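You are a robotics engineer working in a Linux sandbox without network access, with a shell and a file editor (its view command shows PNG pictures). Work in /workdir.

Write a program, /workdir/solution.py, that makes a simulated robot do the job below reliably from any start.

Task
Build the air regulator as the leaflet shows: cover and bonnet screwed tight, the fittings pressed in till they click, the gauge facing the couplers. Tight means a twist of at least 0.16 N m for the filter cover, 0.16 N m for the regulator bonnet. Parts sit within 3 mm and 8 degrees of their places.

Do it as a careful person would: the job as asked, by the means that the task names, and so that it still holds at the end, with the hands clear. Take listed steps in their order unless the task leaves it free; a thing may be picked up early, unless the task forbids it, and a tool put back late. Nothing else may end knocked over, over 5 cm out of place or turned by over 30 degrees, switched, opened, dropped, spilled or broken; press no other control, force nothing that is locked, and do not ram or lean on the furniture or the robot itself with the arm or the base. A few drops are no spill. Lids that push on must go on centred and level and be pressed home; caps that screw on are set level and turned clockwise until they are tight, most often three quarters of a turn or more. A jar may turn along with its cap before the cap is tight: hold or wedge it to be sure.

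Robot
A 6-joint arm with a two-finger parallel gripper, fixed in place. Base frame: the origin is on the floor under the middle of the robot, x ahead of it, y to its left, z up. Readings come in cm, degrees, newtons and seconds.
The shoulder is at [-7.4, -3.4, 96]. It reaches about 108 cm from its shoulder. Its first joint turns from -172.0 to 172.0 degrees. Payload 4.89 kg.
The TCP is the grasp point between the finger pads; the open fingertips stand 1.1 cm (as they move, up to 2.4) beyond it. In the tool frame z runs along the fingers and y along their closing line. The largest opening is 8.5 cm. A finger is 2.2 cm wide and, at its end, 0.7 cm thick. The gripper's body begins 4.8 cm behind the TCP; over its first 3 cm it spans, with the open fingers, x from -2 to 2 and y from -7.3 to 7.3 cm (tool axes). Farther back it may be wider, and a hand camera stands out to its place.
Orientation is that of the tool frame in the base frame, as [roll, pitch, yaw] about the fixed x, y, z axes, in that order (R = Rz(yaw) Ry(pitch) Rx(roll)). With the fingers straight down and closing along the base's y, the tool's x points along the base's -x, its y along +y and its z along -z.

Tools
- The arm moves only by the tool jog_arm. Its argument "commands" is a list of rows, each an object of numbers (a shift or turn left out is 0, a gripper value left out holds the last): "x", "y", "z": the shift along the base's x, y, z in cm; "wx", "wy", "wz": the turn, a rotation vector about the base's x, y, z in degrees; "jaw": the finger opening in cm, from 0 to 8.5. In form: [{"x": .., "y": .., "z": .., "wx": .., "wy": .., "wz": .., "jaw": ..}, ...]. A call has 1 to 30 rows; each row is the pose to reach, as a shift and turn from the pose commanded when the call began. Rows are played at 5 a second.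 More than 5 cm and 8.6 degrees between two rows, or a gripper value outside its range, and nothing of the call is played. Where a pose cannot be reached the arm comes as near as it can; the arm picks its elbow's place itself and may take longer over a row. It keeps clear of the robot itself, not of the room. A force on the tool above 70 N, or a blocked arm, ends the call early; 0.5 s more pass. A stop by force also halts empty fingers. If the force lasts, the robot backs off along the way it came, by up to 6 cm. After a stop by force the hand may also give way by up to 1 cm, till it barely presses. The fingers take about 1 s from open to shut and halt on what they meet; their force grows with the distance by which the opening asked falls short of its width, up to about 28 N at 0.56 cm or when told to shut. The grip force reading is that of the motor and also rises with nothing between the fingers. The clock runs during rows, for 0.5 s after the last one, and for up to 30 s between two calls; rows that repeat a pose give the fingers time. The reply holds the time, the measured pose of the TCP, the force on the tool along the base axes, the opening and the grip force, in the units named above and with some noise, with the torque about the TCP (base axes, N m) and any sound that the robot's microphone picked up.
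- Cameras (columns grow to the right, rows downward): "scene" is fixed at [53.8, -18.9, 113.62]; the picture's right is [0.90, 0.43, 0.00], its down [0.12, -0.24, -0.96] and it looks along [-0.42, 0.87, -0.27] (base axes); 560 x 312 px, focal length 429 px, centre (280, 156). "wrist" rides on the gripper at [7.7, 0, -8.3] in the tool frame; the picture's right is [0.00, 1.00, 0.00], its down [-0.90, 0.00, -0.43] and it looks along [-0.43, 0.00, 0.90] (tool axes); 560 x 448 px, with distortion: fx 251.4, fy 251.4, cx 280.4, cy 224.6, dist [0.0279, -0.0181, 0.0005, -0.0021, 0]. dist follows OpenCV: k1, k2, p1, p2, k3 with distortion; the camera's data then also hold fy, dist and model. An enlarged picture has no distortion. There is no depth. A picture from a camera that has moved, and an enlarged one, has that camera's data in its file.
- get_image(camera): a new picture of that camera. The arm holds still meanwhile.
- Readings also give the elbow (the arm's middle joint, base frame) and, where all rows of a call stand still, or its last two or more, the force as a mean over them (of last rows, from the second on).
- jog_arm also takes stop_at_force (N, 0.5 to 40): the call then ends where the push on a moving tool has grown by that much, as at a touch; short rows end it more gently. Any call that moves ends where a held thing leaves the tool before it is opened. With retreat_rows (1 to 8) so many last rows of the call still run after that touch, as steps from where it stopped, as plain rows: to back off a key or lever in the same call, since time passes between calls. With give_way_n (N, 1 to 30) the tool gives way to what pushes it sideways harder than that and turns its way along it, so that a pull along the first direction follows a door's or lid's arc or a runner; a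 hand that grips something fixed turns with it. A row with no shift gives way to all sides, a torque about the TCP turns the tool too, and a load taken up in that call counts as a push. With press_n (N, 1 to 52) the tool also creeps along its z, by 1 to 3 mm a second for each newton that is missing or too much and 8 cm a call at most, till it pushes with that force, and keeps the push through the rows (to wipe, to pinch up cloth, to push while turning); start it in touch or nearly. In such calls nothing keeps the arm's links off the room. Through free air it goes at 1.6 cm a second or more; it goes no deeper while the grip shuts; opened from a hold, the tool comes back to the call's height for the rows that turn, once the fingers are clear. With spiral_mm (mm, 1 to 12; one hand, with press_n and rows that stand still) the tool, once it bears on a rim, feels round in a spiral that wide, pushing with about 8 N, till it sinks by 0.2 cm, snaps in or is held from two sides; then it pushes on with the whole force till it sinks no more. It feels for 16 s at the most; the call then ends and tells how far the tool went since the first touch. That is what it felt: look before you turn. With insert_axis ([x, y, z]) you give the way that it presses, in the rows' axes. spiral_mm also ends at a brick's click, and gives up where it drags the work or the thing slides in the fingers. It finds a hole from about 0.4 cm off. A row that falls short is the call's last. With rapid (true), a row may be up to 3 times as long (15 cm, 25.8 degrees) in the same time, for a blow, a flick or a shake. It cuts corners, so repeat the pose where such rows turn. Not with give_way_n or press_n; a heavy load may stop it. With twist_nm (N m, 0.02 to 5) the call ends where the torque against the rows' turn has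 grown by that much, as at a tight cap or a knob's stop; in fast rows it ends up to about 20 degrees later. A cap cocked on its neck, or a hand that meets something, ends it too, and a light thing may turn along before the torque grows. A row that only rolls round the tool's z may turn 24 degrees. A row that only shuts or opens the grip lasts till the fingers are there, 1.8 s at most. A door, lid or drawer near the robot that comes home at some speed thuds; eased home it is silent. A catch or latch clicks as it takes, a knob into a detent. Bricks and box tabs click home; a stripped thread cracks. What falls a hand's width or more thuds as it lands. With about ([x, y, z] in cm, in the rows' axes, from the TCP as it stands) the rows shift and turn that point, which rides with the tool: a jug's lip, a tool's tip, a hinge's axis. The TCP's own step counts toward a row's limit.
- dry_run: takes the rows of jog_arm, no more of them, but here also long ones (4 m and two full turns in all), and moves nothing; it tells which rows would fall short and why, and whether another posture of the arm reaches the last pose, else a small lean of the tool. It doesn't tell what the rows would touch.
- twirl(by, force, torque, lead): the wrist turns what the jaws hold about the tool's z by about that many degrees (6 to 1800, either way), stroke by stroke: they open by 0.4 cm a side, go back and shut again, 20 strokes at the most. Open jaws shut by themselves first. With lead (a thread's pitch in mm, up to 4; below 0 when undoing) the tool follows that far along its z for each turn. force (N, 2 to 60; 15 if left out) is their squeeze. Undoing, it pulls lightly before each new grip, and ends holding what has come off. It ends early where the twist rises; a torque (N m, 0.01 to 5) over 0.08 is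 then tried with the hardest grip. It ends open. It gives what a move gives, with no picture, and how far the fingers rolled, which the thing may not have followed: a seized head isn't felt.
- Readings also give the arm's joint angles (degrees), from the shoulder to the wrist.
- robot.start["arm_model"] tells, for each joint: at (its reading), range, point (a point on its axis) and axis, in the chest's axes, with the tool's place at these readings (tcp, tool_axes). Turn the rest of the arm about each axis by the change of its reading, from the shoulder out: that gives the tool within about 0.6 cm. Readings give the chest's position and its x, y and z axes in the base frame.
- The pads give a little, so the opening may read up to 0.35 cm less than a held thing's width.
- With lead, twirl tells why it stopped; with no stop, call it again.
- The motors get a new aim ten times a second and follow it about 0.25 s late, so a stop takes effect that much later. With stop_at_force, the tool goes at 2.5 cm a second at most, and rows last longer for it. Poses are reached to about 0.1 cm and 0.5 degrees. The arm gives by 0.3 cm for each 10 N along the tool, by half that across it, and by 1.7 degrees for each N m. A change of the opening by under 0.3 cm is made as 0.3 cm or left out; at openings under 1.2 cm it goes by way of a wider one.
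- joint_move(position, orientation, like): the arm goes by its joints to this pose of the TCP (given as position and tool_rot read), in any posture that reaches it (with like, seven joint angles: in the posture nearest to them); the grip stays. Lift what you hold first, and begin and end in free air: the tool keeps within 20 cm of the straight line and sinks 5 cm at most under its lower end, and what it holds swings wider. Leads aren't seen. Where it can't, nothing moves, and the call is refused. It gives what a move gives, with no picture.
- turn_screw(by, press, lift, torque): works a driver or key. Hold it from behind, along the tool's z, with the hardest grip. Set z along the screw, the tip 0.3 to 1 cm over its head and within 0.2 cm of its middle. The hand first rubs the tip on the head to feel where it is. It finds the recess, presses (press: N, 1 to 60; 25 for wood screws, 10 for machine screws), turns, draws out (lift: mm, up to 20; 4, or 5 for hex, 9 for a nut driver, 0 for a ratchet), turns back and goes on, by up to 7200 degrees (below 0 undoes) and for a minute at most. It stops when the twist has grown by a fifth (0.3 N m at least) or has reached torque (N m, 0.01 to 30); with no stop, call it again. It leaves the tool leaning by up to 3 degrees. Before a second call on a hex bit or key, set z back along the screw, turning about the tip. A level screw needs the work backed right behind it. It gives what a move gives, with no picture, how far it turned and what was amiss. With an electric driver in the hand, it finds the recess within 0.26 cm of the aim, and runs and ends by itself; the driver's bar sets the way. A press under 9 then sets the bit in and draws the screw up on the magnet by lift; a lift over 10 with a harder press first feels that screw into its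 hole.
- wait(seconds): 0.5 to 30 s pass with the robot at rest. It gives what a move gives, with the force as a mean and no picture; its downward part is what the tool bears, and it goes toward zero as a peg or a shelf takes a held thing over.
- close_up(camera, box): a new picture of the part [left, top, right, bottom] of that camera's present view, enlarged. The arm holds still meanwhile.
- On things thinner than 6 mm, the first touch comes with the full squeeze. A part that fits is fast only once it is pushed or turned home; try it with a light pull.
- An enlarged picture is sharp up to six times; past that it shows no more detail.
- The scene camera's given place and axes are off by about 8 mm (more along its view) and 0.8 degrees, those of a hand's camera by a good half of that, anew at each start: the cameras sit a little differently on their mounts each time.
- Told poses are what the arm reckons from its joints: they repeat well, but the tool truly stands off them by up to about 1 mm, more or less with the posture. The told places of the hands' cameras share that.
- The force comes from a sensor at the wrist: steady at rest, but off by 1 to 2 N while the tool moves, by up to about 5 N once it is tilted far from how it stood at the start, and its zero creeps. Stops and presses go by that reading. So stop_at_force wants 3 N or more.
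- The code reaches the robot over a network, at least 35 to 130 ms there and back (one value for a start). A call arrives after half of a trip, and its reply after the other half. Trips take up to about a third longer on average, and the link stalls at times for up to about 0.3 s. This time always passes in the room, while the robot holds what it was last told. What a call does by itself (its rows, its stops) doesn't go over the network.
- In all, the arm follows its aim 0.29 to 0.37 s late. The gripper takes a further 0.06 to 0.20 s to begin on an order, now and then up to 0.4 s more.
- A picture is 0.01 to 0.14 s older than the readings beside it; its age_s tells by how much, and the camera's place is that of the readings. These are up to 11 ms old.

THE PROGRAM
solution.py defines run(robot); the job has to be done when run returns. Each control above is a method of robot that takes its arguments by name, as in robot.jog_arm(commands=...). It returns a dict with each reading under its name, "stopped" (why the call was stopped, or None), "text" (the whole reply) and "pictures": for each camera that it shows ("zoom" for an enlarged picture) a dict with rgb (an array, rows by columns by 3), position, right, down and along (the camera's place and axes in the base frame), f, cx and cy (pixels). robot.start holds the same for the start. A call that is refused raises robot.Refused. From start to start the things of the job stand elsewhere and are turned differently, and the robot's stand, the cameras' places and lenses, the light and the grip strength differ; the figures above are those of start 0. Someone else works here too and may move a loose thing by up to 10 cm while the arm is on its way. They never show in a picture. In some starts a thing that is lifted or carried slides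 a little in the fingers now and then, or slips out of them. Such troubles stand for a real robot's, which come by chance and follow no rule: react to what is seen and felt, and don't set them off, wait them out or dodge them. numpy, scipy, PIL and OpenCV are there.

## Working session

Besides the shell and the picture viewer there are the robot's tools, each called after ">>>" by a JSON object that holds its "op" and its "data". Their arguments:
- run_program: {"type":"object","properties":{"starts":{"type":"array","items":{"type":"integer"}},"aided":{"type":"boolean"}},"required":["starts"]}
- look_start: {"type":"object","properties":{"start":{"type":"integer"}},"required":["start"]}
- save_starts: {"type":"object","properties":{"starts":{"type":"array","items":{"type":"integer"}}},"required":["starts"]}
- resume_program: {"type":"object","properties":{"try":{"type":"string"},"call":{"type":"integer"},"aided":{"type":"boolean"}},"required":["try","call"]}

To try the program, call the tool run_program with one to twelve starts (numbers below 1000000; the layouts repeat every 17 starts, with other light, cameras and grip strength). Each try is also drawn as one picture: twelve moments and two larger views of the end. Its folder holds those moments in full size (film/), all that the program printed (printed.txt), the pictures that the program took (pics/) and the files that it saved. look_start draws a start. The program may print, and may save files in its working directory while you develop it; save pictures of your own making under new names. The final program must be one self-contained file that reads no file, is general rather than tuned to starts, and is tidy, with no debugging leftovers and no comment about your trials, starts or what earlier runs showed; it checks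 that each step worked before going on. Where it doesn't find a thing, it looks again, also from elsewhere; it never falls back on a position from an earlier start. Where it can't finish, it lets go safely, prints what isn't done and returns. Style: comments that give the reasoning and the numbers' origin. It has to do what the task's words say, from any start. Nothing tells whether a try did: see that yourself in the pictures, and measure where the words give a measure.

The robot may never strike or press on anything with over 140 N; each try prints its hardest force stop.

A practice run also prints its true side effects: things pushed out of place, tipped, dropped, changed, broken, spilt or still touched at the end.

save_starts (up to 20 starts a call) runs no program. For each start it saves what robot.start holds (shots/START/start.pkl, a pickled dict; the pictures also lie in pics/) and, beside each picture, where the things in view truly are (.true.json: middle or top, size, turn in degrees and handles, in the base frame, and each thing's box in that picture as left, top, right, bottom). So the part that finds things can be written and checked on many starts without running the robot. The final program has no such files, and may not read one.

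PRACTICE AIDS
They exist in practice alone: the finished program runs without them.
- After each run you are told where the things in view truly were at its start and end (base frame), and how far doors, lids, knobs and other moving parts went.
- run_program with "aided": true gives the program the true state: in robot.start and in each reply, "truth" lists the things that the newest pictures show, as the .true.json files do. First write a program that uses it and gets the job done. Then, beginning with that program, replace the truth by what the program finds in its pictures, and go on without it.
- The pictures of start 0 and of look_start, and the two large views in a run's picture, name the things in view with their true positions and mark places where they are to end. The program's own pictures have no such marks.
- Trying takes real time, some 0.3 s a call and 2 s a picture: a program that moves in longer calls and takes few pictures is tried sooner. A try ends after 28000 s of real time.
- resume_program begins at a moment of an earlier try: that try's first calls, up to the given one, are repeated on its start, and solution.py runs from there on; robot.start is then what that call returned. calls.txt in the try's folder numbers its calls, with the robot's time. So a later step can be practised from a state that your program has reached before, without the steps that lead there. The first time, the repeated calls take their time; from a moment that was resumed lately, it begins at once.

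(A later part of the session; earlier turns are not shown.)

```bash
cd /workdir/dev; cat p45_find.py p50_hand.py
```

```text
# ----------------------------------------------------------------------------
# Finding things in pictures
# ----------------------------------------------------------------------------

def peaks(picture, name, point, radius, floor):
    """The pixels where a patch of that radius is most like the material, best first."""
    size = radius * picture.scale_at(point)
    shrink = max(1, int(size / 2))
    smooth = cv2.GaussianBlur(picture.like(name)[::shrink, ::shrink], (0, 0), size / shrink)
    window = np.ones((2 * int(2 * size / shrink) + 1,) * 2, np.uint8)
    rows, columns = np.nonzero((smooth >= cv2.dilate(smooth, window)) & (smooth > floor))
    return (np.column_stack([columns, rows]) * shrink)[np.argsort(-smooth[rows, columns])]


def find_block(picture, top):
    """The block's pose from its red, yellow and blue rings, or None. `top` is its likely height."""
    middle = picture.at_height(picture.centre, top)
    red, yellow, blue = (picture.at_height(peaks(picture, name, middle, 0.9, 0.3)[:20], top) for name in RINGS)
    best, span = (0.45, None), PORTS["blue"][0] - PORTS["red"][0]
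    for r, y, b in itertools.product(red, yellow, blue):
        if abs(math.dist(r, b) / span - 1) < 0.2 and math.dist((r + b) / 2, y) < 0.9:
            centre = picture.eye + ((r + y + b) / 3 - picture.eye) * span / math.dist(r, b)
            guess = pose(centre, turn(UP * azimuth(b - r))) @ pose((0, -PORTS["yellow"][1], 0))
            freedoms = on_level(0.5, 4) + [slide(unit(centre - picture.eye), 2.5)]
            place, quality = fit([picture], RING_MARKS, guess, freedoms)
            best = max(best, (quality, place), key=lambda pair: pair[0])
    return best[1]


def colour_match(picture, part, place, shifts=np.zeros((1, 2)), hidden=None, alone=True):
    """How well a part at `place` explains the picture's colours, for each of the pixel shifts.

    It is 1 where each visible point has its material and, for a part that rests `alone` on the
    wood, the halo has none of the part's main one.
    """
    towards = unit(carry(inverse(place), picture.eye) - part.middle)
    points, materials, weights, halo = part.looks(tuple(np.round(towards * 4)))
    world = carry(place, np.vstack([points, halo]))
    pixels = picture.project(world) + shifts[:, None]
    seen = picture.shows(pixels, 0)
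    if hidden is not None:
        seen &= ~hidden(world, picture.eye)
    columns, rows = np.clip(pixels + 0.5, 0, picture.size - 1).astype(int).T
    layers = np.r_[materials, np.full(len(halo), MATERIALS.index(part.colour))]
    likeness = picture.likeness[layers[:, None], rows, columns].T * seen
    count = len(points)
    inside = likeness[:, :count] @ weights / np.maximum(seen[:, :count] @ weights, 0.7 if alone else 0.3)
    return inside - 0.8 * alone * likeness[:, count:].sum(1) / np.maximum(seen[:, count:].sum(1), 0.5 * len(halo))


def is_upright(place):
    return abs(place[2, 2]) > 0.9


def in_view(picture, part, place, hidden):
    """Whether nearly all of a part at `place` would show in the picture."""
    points = carry(place, part.points[::9])
    return np.mean(picture.shows(picture.project(points)) & ~hidden(points, picture.eye)) > 0.8


def rate(pictures, part, place, quality, hidden, alone=True):
    """A fitted part's score from its colours and its edges; a true find has 0.6 to 0.9."""
    match = np.mean([colour_match(picture, part, place, hidden=hidden, alone=alone)[0] for picture in pictures])
    return 0.65 * match + 0.35 * quality if alone else 0.4 * match + 0.6 * quality


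def any_way(part, place, reach):
    """The freedoms of a part that rests on nothing known. Only the gauge's roll shows."""
    axes = place[:3, :3 if part is GAUGE else 2].T
    return [slide(axis, reach) for axis in np.eye(3)] + [swing(axis, 25 * reach) for axis in axes]


def settle(pictures, part, place, reach, hidden, table):
    """Fit a resting part to the pictures that show it. Returns its pose and its score."""
    pictures = [p for p in pictures if p.shows(p.project(carry(place, part.middle)), 10)] or pictures
    pictures = [p for p in pictures if in_view(p, part, place, hidden)] or pictures
    alone = part.rests_on(table, place)
    if alone or len(pictures) < 2:
        freedoms = on_level(reach, 20 * reach)[:2 if is_upright(place) else 3]
    else:
        freedoms = any_way(part, place, reach)
    place, quality = fit(pictures, part, place, freedoms, hidden)
    return place, rate(pictures, part, place, quality, hidden, alone)


def guesses(picture, part, material, rests, floor, hidden, alone=True):
    """Rough poses of a part in one of the `rests` on a floor of that height, wherever one of its
    materials shows. Each comes after its colour match."""
    own = part.points[part.materials == MATERIALS.index(material)]
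    core, radius = own.mean(0), np.hypot(own[:, 0], own[:, 1]).max()
    seeds = peaks(picture, material, picture.at_height(picture.centre, floor), 0.55 * min(radius, part.radius), 0.4)
    seeds = seeds[~hidden(picture.at_height(seeds, floor + part.radius), picture.eye)][:8]
    steps = np.array(list(itertools.product(np.linspace(-1.2, 1.2, 9), repeat=2)))
    for seed, rest in itertools.product(seeds, rests):
        height = floor + carry(rest, core)[2]
        spot = picture.at_height(seed, height)
        shifts = steps * picture.scale_at(spot)
        for yaw in range(0, 360, 360 if is_upright(rest) else 15):
            place = pose(rotation=turn(UP * yaw)) @ rest
            place = shifted(place, spot - carry(place, core))
            scores = colour_match(picture, part, place, shifts, alone=alone)
            moved = picture.at_height(seed + shifts[scores.argmax()], height) - spot
            yield scores.max(), shifted(place, moved)


def distinct(rough, part, count):
    """The best rough poses that differ from one another."""
    chosen = []
    for match, place in sorted(rough, key=lambda guess: -guess[0]):
        if match < 0.4 or len(chosen) == count:
            break
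        if not any(math.dist(carry(place, part.middle), carry(other, part.middle)) < 1.2
                   and angle_between(place[:3, 2], other[:3, 2]) < 40 and place[2, 0] * other[2, 0] >= 0
                   for other in chosen):
            chosen.append(place)
    return chosen


def overlaps(part, place, solids, depth=0.05):
    points = carry(place, part.points[::5])
    return any(np.mean(solid.distance(points) < -depth) > 0.08 for solid in solids)


def take_stock(scene, pictures):
    """Bring the places of the loose parts up to date. Returns the parts that were seen."""
    hidden, claims = behind(scene.fixed()), []
    for part in (part for part in PARTS if part not in scene.fitted):
        rough = [guess for picture in pictures
                 for guess in guesses(picture, part, part.colour, part.rests, scene.table, hidden)]
        for start in distinct(rough, part, 10):
            place, score = settle(pictures, part, start, 0.5, hidden, scene.table)
            # From one side, a part in an odd posture can pass for another one.
            odd = not np.allclose(place[2, :3], part.rests[0][2, :3], atol=0.05)
            claims.append((score - 0.05 * odd, part, place, True))
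        known = scene.places.pop(part, None)
        if known is not None:
            place, score = settle(pictures, part, known, 0.4, hidden, scene.table)
            claims.append((score, part, place, True))
            if not any(in_view(picture, part, known, hidden) for picture in pictures):
                claims.append((0.75, part, known, False))  # out of sight, it is taken to have stayed
    seen, taken = set(), []
    for score, part, place, sighted in sorted(claims, key=lambda claim: -claim[0]):
        if score > 0.5 and part not in scene.places and not overlaps(part, place, taken):
            scene.places[part] = place
            taken += solids_of(part, place)
            seen |= {part} if sighted else set()
    return seen


def find_perched(scene, pictures, part):
    """The score and the pose of a part that lies on other things or leans against them."""
    solids = scene.solids(part)
    hidden, rough = behind(solids), []
    sides = (-UP, UP, (0, 1, 0), (0, -1, 0)) if part is GAUGE else (-UP,)
    rests = [lying(part.radius, slope, x) for slope in (-50, -25, 0, 25, 50) for x in sides]
    rests += [STANDING, upside_down(part.length)]
    # The nipple's steel is much like the block's, but its brass stem shows.
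    material = "brass" if part is NIPPLE else part.colour
    for picture in pictures:
        found = guesses(picture, part, material, rests, scene.block[2, 3], hidden, part is not NIPPLE)
        for place in distinct(found, part, 16):
            # How far along the line of sight it lies is told by the other pictures.
            ray = unit(carry(place, part.middle) - picture.eye)
            places = [shifted(place, ray * step) for step in np.arange(-2, 4.1, 0.4)]
            rough += [(np.mean([colour_match(p, part, place, hidden=hidden, alone=False) for p in pictures]), place)
                      for place in places if not overlaps(part, place, solids, 0.4)]
    best = (0.0, None)
    for place in distinct(rough, part, 12):
        for reach in (0.7, 0.3):
            place, quality = fit(pictures, part, place, any_way(part, place, reach), hidden)
        points = carry(place, part.points[::5])
        shown = np.mean([p.shows(p.project(points)) & ~hidden(points, p.eye) for p in pictures])
        if shown > 0.5 and points[:, 2].min() > scene.table - 0.3 and not overlaps(part, place, solids, 0.2):
            best = max(best, (rate(pictures, part, place, quality, hidden, False), place), key=lambda pair: pair[0])
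    return best


class TableMap:
    """The pictures of the table, laid out flat round the block."""

    CELL, HALF = 0.25, (56, 40)

    def __init__(self, pictures, block):
        self.pictures = pictures
        self.corner = block @ pose((-self.HALF[0], -self.HALF[1], -BLOCK_HEIGHT))
        x, y = np.meshgrid(*(np.arange(0, 2 * half, self.CELL) for half in self.HALF))
        self.points = carry(self.corner, np.dstack([x, y, 0 * x]))

    def layer(self, material, height):
        """The likeness to a material, for things of that height; 0 where nothing was seen."""
        total, weights = 0.0, 1e-6
        for picture in self.pictures:
            pixels = picture.project(self.points + UP * height).astype(np.float32)
            weight = picture.shows(pixels) / np.sum((self.points - picture.eye)[..., :2] ** 2 + 50, -1) ** 2 * 1e6
            total = total + weight * cv2.remap(picture.like(material), pixels, None, cv2.INTER_LINEAR)
            weights = weights + weight
        return np.float32(total / weights)

    def rectangles(self, layer, half, yaws, open_back=False):
        """The poses and scores of rectangles that are filled and have an empty border, best first."""
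        steps = np.arange(-int((half[0] + 2) / self.CELL), int((half[0] + 2) / self.CELL) + 1) * self.CELL
        grid = np.dstack([*np.meshgrid(steps, steps), np.zeros((len(steps),) * 2)])
        scores = []
        for yaw in yaws:
            x, y, _ = np.moveaxis(grid @ turn(UP * yaw), -1, 0)
            beyond = np.maximum(np.abs(x) - half[0], np.abs(y) - half[1])
            inside, border = beyond < 0, (beyond >= 0) & (beyond < 1.2) & ((y < half[1]) | (not open_back))
            scores.append(cv2.filter2D(layer, -1, np.float32(inside / inside.sum() - border / border.sum())))
        best, turns = np.max(scores, 0), np.argmax(scores, 0)
        while True:
            cell = np.unravel_index(best.argmax(), best.shape)
            place = pose(self.points[cell], turn(UP * yaws[turns[cell]]) @ self.corner[:3, :3])
            yield place, best[cell]
            best[Solid(place, (half[0] + 2, half[1] + 2, 1)).distance(self.points) < 0] = -1

    def stands(self):
        """The wooden stands as solids."""
        found = self.rectangles(self.layer("stand", STAND_HEIGHT), STAND_HALF, np.arange(0, 180, 3))
        tops = [fit(self.pictures, STAND_MARKS, shifted(place, UP * STAND_HEIGHT), on_level(0.5, 5))[0]
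                for place, score in itertools.islice(found, 3) if score > 0.4]
        return [slab(top, np.add(STAND_HALF, 0.1), STAND_HEIGHT) for top in tops]

    def leaflet(self):
        """The leaflet, and the room behind it, as solids. The white card is found by its lower edge."""
        strip = (LEAFLET_HALF[0], 0.75)
        place, score = next(self.rectangles(self.layer("white", 0), strip, np.arange(-24, 24.1, 1.5), True))
        if score < 0.45:
            return []
        foot = place @ pose((0, -strip[1], 0))
        card = foot @ pose(rotation=turn((-LEAFLET_LEAN, 0, 0))) @ pose((0, 3.8, LEAFLET_HALF[1] - 2))
        wall = pose(carry(foot, (0, LEAFLET_DEPTH, 0)), self.corner[:3, :3]) @ pose((0, 20, 0))
        return [Solid(card, (LEAFLET_HALF[0] + 0.6, 4, LEAFLET_HALF[1] + 2.3)), Solid(wall, (100, 20, 100))]

# ----------------------------------------------------------------------------
# Moving the hand and its camera over the table
# ----------------------------------------------------------------------------

def outline(gap, part=None, grip=None):
    """The balls of the hand, and of a part in it."""
    own = hand_balls(round(gap, 1))
    if part is None:
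        return own
    points = carry(grip, part.points[::11])
    return np.vstack([own, np.column_stack([points, np.full(len(points), 0.1)])])


class Hand(Arm):
    """The arm, with ways that keep clear of the scene, and the wrist camera."""

    CRUISE = 6.8  # over the table: higher than any loose part, should one have been moved
    AIM = 11.0  # the angle between the tool's z and the camera's line to what it looks at

    def __init__(self, robot):
        super().__init__(robot)
        self.lens = robot.start["pictures"]["wrist"]
        self.mount = inverse(self.tool) @ camera_pose(self.lens)
        self.correction = np.eye(4)
        self.scene = None
        self.held = None  # the part in the fingers ...
        self.grip = None  # ... its pose in the tool frame ...
        self.width = 0.0  # ... and its width between the pads
        self.last_seen = None  # where the part in question last was
        self.wood = None  # the table's colour

    def room(self, tools, shape, solids, enough=0.7):
        """The least gap round the balls `shape` and the wrist, for each tool pose; -1 where the
        pose is out of reach."""
        tools = np.asarray(tools)
        q, spare = self.kinematics.solve(tools)
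        gaps, reached = np.full(len(tools), -1.0), spare > 3
        if reached.any():
            tools, housings = tools[reached], self.kinematics.housings(q[reached])
            points = shape[:, :3] @ tools[:, :3, :3].transpose(0, 2, 1) + tools[:, None, :3, 3]
            points, radii = np.hstack([points, housings]), np.r_[shape[:, 3], [5.5] * housings.shape[1]]
            # The table's height is known best, so the hand may come nearer to it.
            gaps[reached] = 3 * ((points[..., 2] - radii).min(1) - self.scene.table)
            low = shape[:, 2] > -7  # the fingers apart from the rest: each then has few things near it
            for chosen in (np.r_[low, [False] * housings.shape[1]], np.r_[~low, [True] * housings.shape[1]]):
                gaps[reached] = np.minimum(gaps[reached], clearance(points[:, chosen], radii[chosen], solids, enough))
        return gaps

    def sweep(self, a, b):
        """Close poses from `a` to `b`. The TCP goes straight while the tool turns as the
        joints would turn it, which never winds the wrist into its stop."""
        (qa, qb), spare = self.kinematics.solve([a, b])
        if spare.min() < 0:
            return None
        count = 1 + int(max(np.abs(qb - qa).sum() / 3, gap_between(a, b)[0]))
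        shares = np.arange(1, count)[:, None] / count
        return [pose(*pair) for pair in zip(a[:3, 3] + (b - a)[:3, 3] * shares,
                                            self.kinematics.rotations(qa + (qb - qa) * shares))] + [b]

    def smooth(self, poses):
        q, spare = self.kinematics.solve(poses)
        return spare.min() > 0 and np.abs(np.diff(q, axis=0)).max() < 20

    def cruising(self, tool, shape):
        """How far the tool has to rise to clear the loose parts."""
        return self.scene.table + self.CRUISE - (carry(tool, shape[:, :3])[:, 2] - shape[:, 3]).min()

    def route(self, start, goal, shape, without=None):
        """The rows to `goal`: up, across as low as the scene lets, and down. None if there is no way."""
        if self.scene is None:
            across = self.sweep(start, goal)
            return thinned(start, across) if across and self.smooth([start] + across) else None
        solids = self.scene.solids(without)
        inward = unit((self.kinematics.base - (start + goal)[:3, 3] / 2) * (1, 1, 0))
        for extra in (0, 2, 4, 7, 11, 16, 22):
            a, b = (shifted(t, UP * max(0, self.cruising(t, shape) + extra)) for t in (start, goal))
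            straight = self.sweep(a, b)
            # A bend towards the robot goes round the leaflet, and one away from it round its own base.
            for bend in (0, 10, -10, 20) if straight else ():
                across = [shifted(t, inward * bend * math.sin(math.pi * (k + 1) / len(straight)))
                          for k, t in enumerate(straight)]
                poses = line(start, a, 1) + across + line(b, goal, 1)
                if ((bend == 0 or len(across) > 3 * abs(bend)) and self.smooth([start] + poses)
                        and self.room([a] + across, shape, solids, 1.2).min() > 1.0):
                    return thinned(start, poses, (a, b))
        return None

    def way_to(self, goal, jaw=None):
        shape = outline(max(self.gap, self.jaw if jaw is None else jaw), self.held, self.grip)
        return self.route(self.aim, goal, shape, self.held)

    def go(self, poses, jaw=None, **options):
        """Play the poses. Returns whether a force stopped them; raises where the part has dropped."""
        stopped = self.play(poses, jaw, **options)
        if self.held is not None and (self.gap < self.width - 0.6 or "left the tool" in (stopped or "")):
            part, self.held = self.held, None
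            self.last_seen = carry(self.tool @ self.grip, part.middle)
            raise Trouble(f"the {part.name} slipped out of the fingers")
        return stopped

    def twirl(self, **arguments):
        """Returns why the robot stopped turning."""
        self.read(self.call("twirl", **arguments))
        self.aim, self.jaw = self.tool, self.gap
        note("twirl", rolled=self.reply.get("fingers rolled"), stopped=self.reply["stopped"], force=self.force, gap=self.gap)
        return self.reply["stopped"] or ""

    def travel(self, goal, jaw=None):
        rows = self.way_to(goal, jaw)
        if rows is None:
            raise Trouble("no free way")
        # The fingers change their opening only once the hand has risen.
        low = 0 if jaw is None or self.scene is None else sum(1 for _ in itertools.takewhile(
            lambda t: math.dist(t[:2, 3], self.aim[:2, 3]) < 0.01 and t[2, 3] > self.aim[2, 3], rows[:-1]))
        stopped = self.go(rows[:low]) or self.go(rows[low:] + [goal], jaw)
        if stopped:
            # Whatever held the arm up, it has more room with the hand higher and more upright.
            upright = pose(self.aim[:3, 3] + 8 * UP, frame(-UP, self.aim[:3, 0]))
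            self.go(line(self.aim, upright, 1, 4)[:4], stop_at_force=10)
            raise Trouble("stopped on the way: " + stopped)

    def view(self, point, distance, yaw, lean):
        """The tool pose from which the camera sees `point` in the middle of the field above the fingers."""
        rotation = frame(-UP, heading(yaw))
        rotation = turn(-rotation[:, 1] * lean) @ rotation
        ray = rotation @ turn((0, -self.AIM, 0)) @ UP
        return pose(point - distance * ray - rotation @ self.mount[:3, 3], rotation)

    def face(self, point, distance, yaws, leans=(0, 12, 24, 36, 46)):
        """Bring the camera over a point, as upright as the arm's reach and the scene allow."""
        for lean, yaw in itertools.product(leans, yaws):
            goal = self.view(point, distance, yaw, lean)
            jaw = 8.5 if self.held is None else None
            if self.kinematics.solve([goal])[1][0] > 4 and self.way_to(goal, jaw):
                return self.travel(goal, jaw)
        raise Trouble("no view of that place")

    def shoot(self, points=None):
        """An enlarged picture that just holds the points, or else of the field above the fingers."""
        size = np.array(self.lens["rgb"].shape[1::-1])
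        if points is None:
            # The open fingertips come into view 35 degrees from the tool's z.
            points = carry(self.tool @ pose(self.mount[:3, 3]),
                           [turn((0, -angle, 0)) @ UP * 30 for angle in (2 * self.AIM - 34, 34)])
        local = carry(inverse(self.tool @ self.mount @ self.correction), points)
        pixels = self.lens["f"] * local[:, :2] / np.maximum(local[:, 2:], 1) + (self.lens["cx"], self.lens["cy"])
        low, high = np.clip(pixels.min(0), 0, size), np.clip(pixels.max(0), 0, size)
        span = size * max(1 / 6, ((high - low) / size).max())
        corner = np.clip((low + high - span) / 2, 0, size - span)
        reply = self.call("close_up", camera="wrist", box=[int(v) for v in (*corner, *(corner + span))])
        picture = Picture(reply["pictures"]["zoom"], self.correction)
        picture.sort_colours(self.wood)
        # The arm is at rest and free now, so the next rows count from where it truly is.
        self.aim = self.tool = picture.told @ inverse(self.mount)
        return picture


def around(centre, radius):
    return centre + radius * np.vstack([np.eye(3), -np.eye(3)])


def thinned(start, poses, corners=()):
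    """As few of the poses as the limit on a row (5 cm, 8.6 degrees) allows."""
    rows = [start]
    for here, then in zip(poses, poses[1:]):
        distance, angle = gap_between(rows[-1], then)
        corner = any(np.allclose(here, t) for t in corners) and gap_between(rows[-1], here)[0] > 0.5
        if distance > 4.5 or angle > 8 or corner:
            rows.append(here)
    return rows[1:] + poses[-1:]
```

```bash
cd /workdir/dev; cat p60_grasps.py
```

```text
# ----------------------------------------------------------------------------
# Choosing grasps. A part that lies has to be turned upright in the hand, so
# the fingers lean by about 45 degrees both at the table and at the port.
# ----------------------------------------------------------------------------

PLAYS = (0.55, 0.3)  # how far each finger stands off a part before it closes: as a rule, and in a tight spot
LETTING_GO = 0.7  # how much the fingers open to let go
LEAST_ROOM = 0.12
THREAD = 0.5  # how far a cap sinks while it is screwed on


def release_height(part):
    """Where the fingers let a part go. A cap then rests on its thread; the others drop the rest of the way."""
    return part.seat + {"cap": THREAD, "insert": 0.2, "fitting": 0.45}[part.kind]


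class Grasp:
    """A way to take a part. `bite` is the length of the line along which the pads touch it."""

    def __init__(self, tool, place, hold, lean, bite):
        self.tool, self.place, self.grip = tool, place, inverse(tool) @ place
        self.width, self.spare, self.lean, self.bite = hold.width, hold.spare, lean, bite
        self.opening = min(hold.width + 2 * PLAYS[0], 8.5)
        # A long bite keeps the part from turning between the pads.
        self.score = 0.5 * min(bite, 2.2) - 6e-5 * lean ** 2 - 0.5 * hold.spare


def under_pads(points, width, margin=0.0):
    """Which points, in the tool frame, lie between the two pads."""
    back = fingertip(width) - points[:, 2]
    return (np.abs(points[:, 0]) < PAD_HALF + margin) & (back > -margin) & (back < PAD_LENGTH + margin)


def grasps(part, place, floor):
    """Grasps of a resting part with a level closing line, at many leans from the plumb line."""
    for hold in part.holds:
        contact = carry(place, hold.line)
        axis, leans = unit(contact[-1] - contact[0]), range(-60, 61, 15 if hold.spare else 5)
        if hold.across is not None:
            sides = [sign * place[:3, :3] @ hold.across for sign in (1, -1)]
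        elif is_upright(place):
            sides = [unit(np.cross(axis, heading(yaw))) for yaw in range(0, 360, 15)]
            leans = () if hold.spare else (-45, -30, -15, 0, 15, 30)
        else:
            sides = [sign * unit(np.cross(UP, axis)) for sign in (1, -1)]
        tip = fingertip(hold.width)
        for y, lean in itertools.product((y for y in sides if abs(y[2]) < 0.3), leans):
            z = turn(y * lean) @ unit(y * y[2] - UP)
            rotation = np.column_stack([np.cross(y, z), y, z])
            # An upright round part may be given any turn; with this one it can be laid down.
            lower = np.cross(y, place[:3, 2])
            spun = place if hold.across is not None or not is_upright(place) else pose(
                place[:3, 3], frame(place[:3, 2], lower if lower @ z > 0 else -lower))
            for along in np.arange(-0.15, hold.length + 0.7, 0.3):
                tool = pose(contact[0] + along * axis - z * (tip - PAD_HALF), rotation)
                lowest = carry(tool, [(x, 0, tip) for x in (-PAD_HALF, PAD_HALF)])[:, 2].min()
                tool = shifted(tool, UP * max(0, floor + 0.2 - lowest))
                bite = under_pads(carry(inverse(tool), contact), hold.width).mean() * hold.length
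                if bite < (0.8 if hold.spare else 1.1):
                    continue
                # No thicker piece of the part may come between the pads.
                skin = carry(inverse(tool) @ place, part.points)
                if np.abs(skin[under_pads(skin, hold.width, 0.15), 1]).max(initial=0) < hold.width / 2 + 0.05:
                    yield Grasp(tool, spun, hold, lean, bite)


def merit(room):
    """The worth of some room round the fingers: the first millimetres count most."""
    return np.where(room > LEAST_ROOM, 1.5 * np.sqrt(np.clip(room, 0, 0.6)), -np.inf)


class Planner:
    """Finds a grasp that suits both the place where a part is and the one where it is to go."""

    GOOD = 2.1  # a grasp with a lower score is worth laying the part down anew

    def __init__(self, hand, part):
        self.hand, self.part, self.scene = hand, part, hand.scene
        self.refresh()

    def refresh(self):
        self.solids = self.scene.solids(self.part)
        self.seats = spins(self.scene.port(self.part.port, release_height(self.part)), 10)
        self.known = {}

    def room(self, tools, gap, solids=None):
        """The room at each pose, where the hand can also go straight up from it."""
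        tools, shape = np.array(tools), outline(gap)
        rooms = self.hand.room(tools, shape, self.solids if solids is None else solids)
        for height in (2.0, 5.0, 9.0):
            free = rooms > LEAST_ROOM
            if free.any():
                raised = pose(UP * height) @ tools[free]
                rooms[free] = np.minimum(rooms[free], 2 * self.hand.room(raised, shape, self.solids))
        return rooms

    def picks(self, place):
        """The grasps for which there is room at `place`, best first."""
        lowest = carry(place, self.part.points)[:, 2].min()
        found = list(grasps(self.part, place, self.scene.table if lowest < self.scene.table + 1 else lowest))
        solids = self.solids + solids_of(self.part, place)
        for width in {grasp.width for grasp in found}:
            group = [grasp for grasp in found if grasp.width == width]
            openings = np.minimum(width + 2 * np.array(PLAYS), 8.5)
            merits = np.array([merit(self.room([grasp.tool for grasp in group], opening, solids))
                               for opening in openings])
            for grasp, column in zip(group, merits.T):
                grasp.opening, grasp.score = openings[column.argmax()], grasp.score + column.max()
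        return sorted((grasp for grasp in found if grasp.score > -np.inf), key=lambda grasp: -grasp.score)

    def at_port(self, grip, width):
        """The merit of each turn of the seated part, held with this grip."""
        return merit(self.room(self.seats @ inverse(grip), width + LETTING_GO))

    def port_merit(self, grasp):
        """The merit of the grasp at the port. A hand that leans little stays well over the table."""
        key = (grasp.width, *np.round(grasp.grip[:3, 2:], 2).ravel())
        lean = angle_between(-grasp.grip[:3, 2], UP)
        if grasp.spare or lean > 90:
            return -np.inf
            self.known[key] = self.at_port(grasp.grip, grasp.width).max() - 6e-5 * lean ** 2

    def seat_for(self, grip, width, start):
        """The seated pose that leaves most room and takes the least turning from the tool pose `start`."""
        tools = self.seats @ inverse(grip)
        q, _ = self.hand.kinematics.solve(np.concatenate([[start], tools]))
        merits = self.at_port(grip, width) - 0.0007 * np.abs(q[1:] - q[0]).sum(1)
        for k in np.argsort(-merits)[:8]:
            if merits[k] > -np.inf and self.hand.route(start, shifted(tools[k], UP * 6),
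                                                       outline(width, self.part, grip), self.part):
                return self.seats[k]
        return None

    def usable(self, grasp):
        return self.hand.way_to(shifted(grasp.tool, UP * self.hand.cruising(grasp.tool, outline(grasp.opening))),
                                grasp.opening) is not None

    def direct(self, picks):
        """The score of the best grasp with which the part goes straight to its port, and that grasp."""
        best = (-np.inf, None)
        for grasp in picks:
            if grasp.score + merit(1.0) - 6e-5 * angle_between(-grasp.grip[:3, 2], UP) ** 2 < best[0] + 0.02:
                continue
            score = grasp.score + self.port_merit(grasp)
            if (score > best[0] + 0.02 and self.usable(grasp)
                    and self.seat_for(grasp.grip, grasp.width, grasp.tool) is not None):
                best = (score, grasp)
        return best

    def spots(self, away):
        """Free spots on the table round the block, the nearest to the part first."""
        grid = carry(self.scene.block, [(x, y, 1 - BLOCK_HEIGHT) for x in range(-30, 31, 3) for y in range(-18, 19, 3)])
        free = clearance(grid[:, None], 0, self.solids, 9)
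        if away is not None:
            free = np.minimum(free, np.linalg.norm(grid - away, axis=1) - 6)
        here = carry(self.scene.places[self.part], self.part.middle)
        costs = np.linalg.norm(grid - here, axis=1) - 8 * free + 100 * (free < 5)
        chosen = []
        for spot in grid[np.argsort(costs)][:np.sum(free >= 5)]:
            if all(math.dist(spot, other) > 8 for other in chosen):
                chosen.append(spot - UP)
        return chosen[:12]

    def detour(self, picks, away=None):
        """A grasp, and a resting pose to lay the part down in, from which it can go to its port.

        Returns them after the score that the second grasp will have."""
        kinds = {(g.width, *np.round(g.grip[:3, 2] * 4)): g for g in picks[::-1]}
        firsts = sorted(kinds.values(), key=lambda grasp: -grasp.score)
        layings = np.array([pose(spot, turn(UP * yaw)) for spot in self.spots(away) for yaw in range(0, 360, 20)])
        options = []
        for rest in self.part.rests if len(layings) else ():
            seconds = sorted(((g.score + self.port_merit(g), g) for g in grasps(self.part, rest, 0.0)),
                             key=lambda pair: -pair[0])
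            seconds = list({g.lean: (score, g) for score, g in seconds[::-1] if score > -np.inf}.values())[-6:]
            goals = layings @ rest
            if not seconds:
                continue
            then = np.max([score + merit(self.room(goals @ inverse(g.grip), g.opening)) for score, g in seconds], 0)
            good = np.nonzero(then > max(then.max() - 0.25, -99))[0]
            good = good[np.argsort(-then[good], kind="stable")][:80]
            # A hand that leans by more than 60 degrees would lie on the table.
            for grasp in [g for g in firsts if len(good) and (rest @ inverse(g.grip))[2, 2] < -0.5][:16]:
                tools = goals[good] @ inverse(grasp.grip)
                q, _ = self.hand.kinematics.solve(np.concatenate([[grasp.tool], tools]))
                total = (grasp.score + then[good] + merit(self.room(tools, grasp.width + LETTING_GO))
                         - 0.001 * np.abs(q[1:] - q[0]).sum(1) - 0.3 * (rest is not self.part.rests[0]))
                options.append((total.max(), then[good][total.argmax()], grasp, goals[good][total.argmax()]))
        for total, score, grasp, goal in sorted(options, key=lambda option: -option[0])[:12]:
            if total > -np.inf and self.usable(grasp) and self.hand.route(
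                    grasp.tool, goal @ inverse(grasp.grip), outline(grasp.width, self.part, grasp.grip), self.part):
                return score, grasp, goal
        return -np.inf, None, None

    def shove(self, place):
        """The start of the shut fingers, and their move, that brings the part farthest into the open."""
        points, tip = carry(place, self.part.points[::3]), UP * fingertip(0)
        top = points[points[:, 2] > points[:, 2].max() - 0.25].mean(0)
        foot = np.r_[points.mean(0)[:2], points[:, 2].min()]
        best, shares = (-np.inf, None, None), np.linspace(0, 1, 7)
        for yaw, distance in itertools.product(range(0, 360, 15), (3, 6)):
            way = heading(azimuth(place[:3, 2]) + yaw)
            gaps = clearance(points + shares[:, None, None] * way * distance, 0, self.solids, 2.5)
            if gaps.min() < min(gaps[0], 0) - 0.1:
                continue
            # A push from behind is surer than a drag from on top, and across its axis a part rolls away.
            gain = gaps[-1] - 0.05 * distance - 0.7 * abs(math.sin(math.radians(yaw)))
            rear = foot - way * (((foot - points) @ way).max() + PAD_HALF + 0.2) + 0.5 * UP
            starts = [(gain, tool) for tool in spins(pose(top - 0.3 * UP + tip, frame(-UP, way)), 45)]
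            starts += [(gain + 1.5, tool) for tool in spins(pose(rear + tip, frame(-UP, way)), 180)]
            for score, tool in (start for start in starts if start[0] + merit(1.0) > best[0]):
                score += merit(self.room([shifted(tool, k * distance * way) for k in shares], 0.0).min())
                best = max(best, (score, tool, way * distance), key=lambda option: option[0])
        return best[1:]
```

```bash
cd /workdir/dev; sed -n 1,300p p70_job.py
```

```text
# ----------------------------------------------------------------------------
# Keeping track of the workplace
# ----------------------------------------------------------------------------

class Lookout:
    """Takes the pictures from which the scene is built and kept up to date."""

    TABLE = 75.0  # an ordinary table's height; it only aims the first pictures
    HALF_WIDTH = 48.0  # the workplace to either side of the block; a wall and other work lie beyond

    def __init__(self, hand):
        self.hand, self.scene = hand, None

    def front(self):
        return azimuth(-self.scene.block[:3, 1])

    def sweep_for_block(self):
        """Sweep the table from high up till the block shows. Returns its rough pose."""
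        for radius, bearing in itertools.product((64, 48, 80), (58, 20, 40, 90, -15, -50)):
            try:
                self.hand.face(heading(bearing) * radius + UP * self.TABLE, 50, [bearing + 180])
            except Trouble:
                continue
            picture = self.hand.shoot()
            block = find_block(picture, self.TABLE + BLOCK_HEIGHT)
            if block is not None:
                self.hand.wood = picture.wood
                return block
        raise Trouble("the block was not found")

    def set_up(self):
        """Find the block, and calibrate the camera on its rings and on the fingers."""
        hand = self.hand
        block = self.sweep_for_block()
        self.scene = hand.scene = Scene(block)
        # Till the leaflet has been seen, the hand keeps out of the room behind the block.
        self.scene.surroundings = [Solid(block @ pose((0, 40, 0)), (90, 22, 26))]
        views, pads = [], []
        for side, lean, distance in ((85, 0, 24), (0, 0, 32), (-85, 0, 24), (0, 35, 22)):
            try:
                hand.face(self.scene.port("yellow")[:3, 3], distance,
                          [self.front() + side, self.front() + 0.7 * side], (lean, lean + 10))
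            except Trouble:
                continue
            views.append(hand.shoot(carry(block, list(itertools.product((-9, 9), (-6, 5), (0,))))))
        for gap in (3.0, 7.5):
            hand.go([hand.aim] * 3, gap)
            tip = fingertip(gap)
            corners = list(itertools.product((PAD_HALF,), (-gap / 2 - 1.4, gap / 2 + 1.4), (tip + 0.4, tip - 4.3)))
            pads.append((hand.shoot(carry(hand.tool, corners)), hand.tool, hand.gap))
        hand.correction, block = calibrate(views, block, pads)
        surroundings = self.scene.surroundings
        self.scene = hand.scene = Scene(block)
        self.scene.surroundings = surroundings

    def survey(self, side=0, distance=44):
        """Look over the whole workplace: the stands, the leaflet and the loose parts."""
        scene, pictures = self.scene, []
        for x, y in ((0, -12), (-33, -12), (-33, 13), (0, 13), (33, 13), (33, -12)):
            spot = carry(scene.block, (x, y, -BLOCK_HEIGHT))
            try:
                yaws = [self.front() + side + k for k in (0, 30, -30)] + [azimuth(spot) + 180]
                self.hand.face(spot, distance, yaws)
            except Trouble:
                continue
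            pictures.append(self.hand.shoot())
        table = TableMap(pictures, scene.block)
        leaflet = table.leaflet()
        if not leaflet:
            raise Trouble("the leaflet was not found")
        scene.surroundings = table.stands() + leaflet
        right = Solid(scene.block @ pose((self.HALF_WIDTH + 26, 0, 0)), (20, 100, 8))
        scene.surroundings.append(right)
        take_stock(scene, pictures)
        # A part that lies farther out shows that there is room for a hand over it.
        reach = min([carry(inverse(scene.block) @ place, part.middle)[0] for part, place in scene.places.items()],
                    default=0)
        scene.surroundings.append(Solid(scene.block @ pose((min(-self.HALF_WIDTH, reach - 9) - 20, 0, 0)),
                                        (20, 100, 100)))

    def look_at(self, point, field, distance=27, side=0, leans=(0, 12, 24, 36, 46)):
        """Two pictures of the `field`, from places 12 cm apart; the second gives depth."""
        hand, towards = self.hand, azimuth(point - self.hand.kinematics.base) + 180
        hand.face(point, distance, [towards + side + k for k in (0, 25, -25, 50, -50)], leans)
        pictures = [hand.shoot(field)]
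        for step in (-12, 12, -7, 7):
            goal = shifted(hand.aim, step * hand.aim[:3, 1])
            if hand.kinematics.solve([goal])[1][0] > 4 and hand.way_to(goal):
                hand.travel(goal)
                return pictures + [hand.shoot(field)]
        return pictures

    def confirm(self, part):
        """Look closely at the place where a loose part should be. Returns whether it is there."""
        scene = self.scene
        for side in (0, 45):
            if part in scene.places:
                self.hand.last_seen = last = carry(scene.places[part], part.middle)
                seen = take_stock(scene, self.look_at(last, around(last, 7), side=side))
                # One that has moved far was seen from the side only.
                if part in seen and math.dist(last, carry(scene.places[part], part.middle)) < 4:
                    return True
        return False

    def search_near(self, part, side):
        """Look round the place where a part was last seen: on the table, then on top of things."""
        if self.hand.last_seen is not None:
            spot = self.hand.last_seen * (1, 1, 0) + UP * self.scene.table
            pictures = self.look_at(spot, around(spot, 15), 38, side)
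            if part not in take_stock(self.scene, pictures) and side:
                self.search_on_top(part, pictures)

    def search_on_top(self, part, pictures):
        score, place = find_perched(self.scene, pictures, part)
        note("perched", part=part.name, score=score, **({} if place is None else dict(place=place)))
        if score > 0.55:
            self.scene.places[part] = place

    def search_block(self, part, side):
        """Look whether a part has dropped into its port, or onto the block."""
        pictures = self.look_at_block(side=side)
        seat = self.scene.port(part.port, part.seat + 0.5)
        if not self.find_in_port(pictures, part, spins(seat, 30 if part is GAUGE else 360)):
            self.search_on_top(part, pictures)

    def find(self, part):
        """Look closely at a part. Where it is not, look round that place, on the block and everywhere."""
        searches = [lambda: None, lambda: self.search_near(part, 0), lambda: self.search_block(part, 0), self.survey,
                    lambda: self.search_near(part, 70), lambda: self.search_block(part, -70),
                    lambda: self.survey(70, 40)]
        for search in searches:
            search()
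            if part in self.scene.fitted or self.confirm(part):
                return
        raise Trouble(f"the {part.name} was not found")

    def fit_block(self, pictures, hiders, reach=0.6):
        """Follow the block, which is loose. Returns whether it showed where it should."""
        scene = self.scene
        block, quality = fit(pictures, BLOCK_MARKS, scene.block, on_level(reach, 5 * reach),
                             behind(hiders + scene.on_block()))
        note("block", q=quality, shift=(block - scene.block)[:3, 3], turn=gap_between(block, scene.block)[1])
        if quality > 0.45:
            scene.move_block(block)
        return quality > 0.45

    def look_at_block(self, extra=(), side=0):
        """Two pictures of the block, to which it is fitted anew."""
        scene, hand = self.scene, self.hand
        for _ in range(2):
            corners = carry(scene.block, list(itertools.product((-11.5, 11.5), (-6, 6), (0, 6))))
            pictures = self.look_at(scene.block[:3, 3], corners, 30, side, (12, 24, 0, 36))
            if self.fit_block(pictures, list(extra)) or self.fit_block(pictures, list(extra), 2.0):
                return pictures
            hand.face(scene.block[:3, 3], 44, [self.front(), self.front() + 30, self.front() - 30])
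            block = find_block(hand.shoot(), scene.block[2, 3])
            if block is not None:
                scene.move_block(shifted(block, UP * (scene.block - block)[2, 3]))
        raise Trouble("the block was lost from sight")

    def measure(self, pictures, part, expected):
        """The score of a part in its port, and its pose there."""
        scene, port = self.scene, self.scene.port(part.port)
        hidden = behind(scene.fixed(part))
        shifts = [slide(axis, reach) for axis, reach in zip(np.eye(3), (0.4, 0.4, 0.8))]
        turns = [swing(UP, 20)] if part is GAUGE else []
        place, _ = fit(pictures, part, expected, shifts + turns, hidden)
        place, quality = fit(pictures, part, place, [np.multiply(row, 0.3) for row in shifts + turns]
                             + [swing(axis, 5) for axis in np.eye(3)[:2]], hidden)
        score = rate(pictures, part, place, quality, hidden, alone=False)
        local = inverse(port) @ place
        off = carry(local, part.middle) - part.middle
        note("measure", part=part.name, q=quality, score=score, off=off, tilt=angle_between(place[:3, 2], UP),
             yaw=azimuth(local[:3, 0]))
        return score * (math.hypot(*off[:2]) < 0.3), port @ pose(UP * off[2], turn(UP * azimuth(local[:3, 0])))

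    def find_in_port(self, pictures, part, starts):
        """Returns whether the pictures show the part in its port; it then counts as fitted."""
        score, place = max((self.measure(pictures, part, start) for start in starts), key=lambda pair: pair[0])
        if score > 0.48:
            self.scene.places[part] = place
            self.scene.fitted.add(part)
        return score > 0.48

    def check(self, *parts):
        """Look whether the parts sit in their ports. One that shows from neither side counts as lost."""
        scene = self.scene
        scene.fitted.update(parts)
        for side in (0, 50, -50):
            pictures = self.look_at_block(side=side)
            parts = [part for part in parts if not self.find_in_port(pictures, part, [scene.places[part]])]
            if not parts:
                return
        for part in parts:
            scene.fitted.discard(part)
            self.hand.last_seen = scene.places.pop(part)[:3, 3]
        raise Trouble(f"the {parts[0].name} is not in its port")


# ----------------------------------------------------------------------------
# The job
# ----------------------------------------------------------------------------

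class Fitter:
    """Brings the parts to their ports and makes them fast."""

    TWIST = 0.25  # N m: half as much again as the task asks for
    PITCH = 1.6  # mm: a cap sinks by its 0.5 cm in about 1100 degrees

    def __init__(self, hand, lookout):
        self.hand, self.lookout, self.scene = hand, lookout, lookout.scene
        self.traced = None  # the held part's edges, as they showed when it was taken
        self.taken_at = None  # the tool's pose at that time
        self.clicks = 0  # how many clicks had been heard before the newest part came to its port
        self.cocked = None  # a cap that went tight before it was down

    # -- Taking and leaving ---------------------------------------------------

    def hiders(self, part):
        return behind(fingers(self.hand.tool, self.hand.gap) + self.scene.fixed(part))

    def picture_of(self, part, place):
        return self.hand.shoot(around(carry(place, part.middle), part.length / 2 + 1.5))

    def rise(self):
        """Straight up, till the hand is clear of the loose parts, and by 2 cm at least."""
        hand = self.hand
        height = max(2, hand.cruising(hand.aim, outline(hand.jaw, hand.held, hand.grip)))
        hand.go(line(hand.aim, shifted(hand.aim, UP * height), 1.5))

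    def close_on(self, part, tool, width):
        """Come straight down to `tool` and shut the fingers."""
        hand = self.hand
        if hand.go(line(hand.aim, tool, 0.5), stop_at_force=6):
            self.rise()
            raise Trouble(f"the fingers met something on the way to the {part.name}")
        hand.go([tool] * 3, max(0, width - 1))
        note("closed", gap=hand.gap, width=width, force=hand.force)
        if not -0.4 < hand.gap - width < 0.25:
            hand.go([tool] * 2, max(hand.gap, width) + LETTING_GO)
            self.rise()
            raise Trouble(f"the fingers missed the {part.name}")

    def take(self, part, grasp):
        hand, place = self.hand, grasp.place
        hand.travel(shifted(grasp.tool, UP * max(3, hand.cruising(grasp.tool, outline(grasp.opening)))),
                    grasp.opening)
        # Someone may have moved it meanwhile; and from here the camera sees it best.
        picture = self.picture_of(part, place)
        found, score = settle([picture], part, place, 0.4, self.hiders(part), self.scene.table)
        distance, angle = gap_between(found @ pose(part.middle), place @ pose(part.middle))
        note("hover", part=part.name, score=score, distance=distance, angle=angle, place=found)
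        if score < 0.5 or distance > 0.45 or angle > 7:
            raise Trouble(f"the {part.name} is no longer where it was")
        tool = found @ inverse(grasp.grip)
        hand.go([shifted(tool, UP * (hand.aim - tool)[2, 3])])
        self.close_on(part, tool, grasp.width)
        del self.scene.places[part]
        hand.held, hand.width, self.taken_at = part, grasp.width, tool
        picture = self.picture_of(part, found)
        # The fingers have centred the part, but its height is still that of its rest.
        held = hand.tool @ grasp.grip
        held = shifted(held, UP * (carry(found, part.middle) - carry(held, part.middle))[2])
        hand.grip = inverse(hand.tool) @ held
        self.traced = trace(picture, part, held, self.hiders(part))

    def check_grip(self):
        """Measure how the part has slid between the pads, which keep it in the tool's x-z plane."""
        hand, part = self.hand, self.hand.held
        picture = self.picture_of(part, hand.tool @ hand.grip)
        x, y, z = hand.tool[:3, :3].T
        held, hidden = hand.tool @ hand.grip, self.hiders(part)
        quality = 0.0
        for reach in (0.4, 1.0) if self.traced else ():
            slides = [slide(x, reach), slide(z, reach)]
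            place, quality = fit([picture], self.traced, held, slides)
            # A swing hardly shows on a part that faces the camera, so it has to fit clearly better.
            swung, better = fit([picture], self.traced, held, slides + [swing(y, 20 * reach)])
            if better > quality + 0.04:
                place, quality = swung, better
            if quality > 0.65:
                break
        note("grip", part=part.name, q=quality, n=self.traced and len(self.traced.points))
        if quality <= 0.65:
            starts = [turned(shifted(held, step * held[:3, 2]), y * angle, hand.tool[:3, 3] + z)
                      for step in (0, -0.8, 0.8) for angle in (0, -15, 15, -30, 30)]
            fits = [fit([picture], part, start, [slide(x, 0.6), slide(z, 0.6), swing(y, 10)], hidden) for start in starts]
            score, place = max(((rate([picture], part, *found, hidden, alone=False), found[0]) for found in fits),
                               key=lambda pair: pair[0])
            note("grip anew", score=score)
            if score < 0.55:
                raise Trouble(f"the {part.name} cannot be made out in the fingers")
            self.traced = trace(picture, part, place, hidden)
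        note("slid", tip=(inverse(hand.tool) @ place - hand.grip)[:3, 3], angle=gap_between(place, held)[1])
        hand.grip = inverse(hand.tool) @ place

    def let_go(self):
        """Take the load off the held part, open the fingers and lift them over it."""
        hand, part = self.hand, self.hand.held
```

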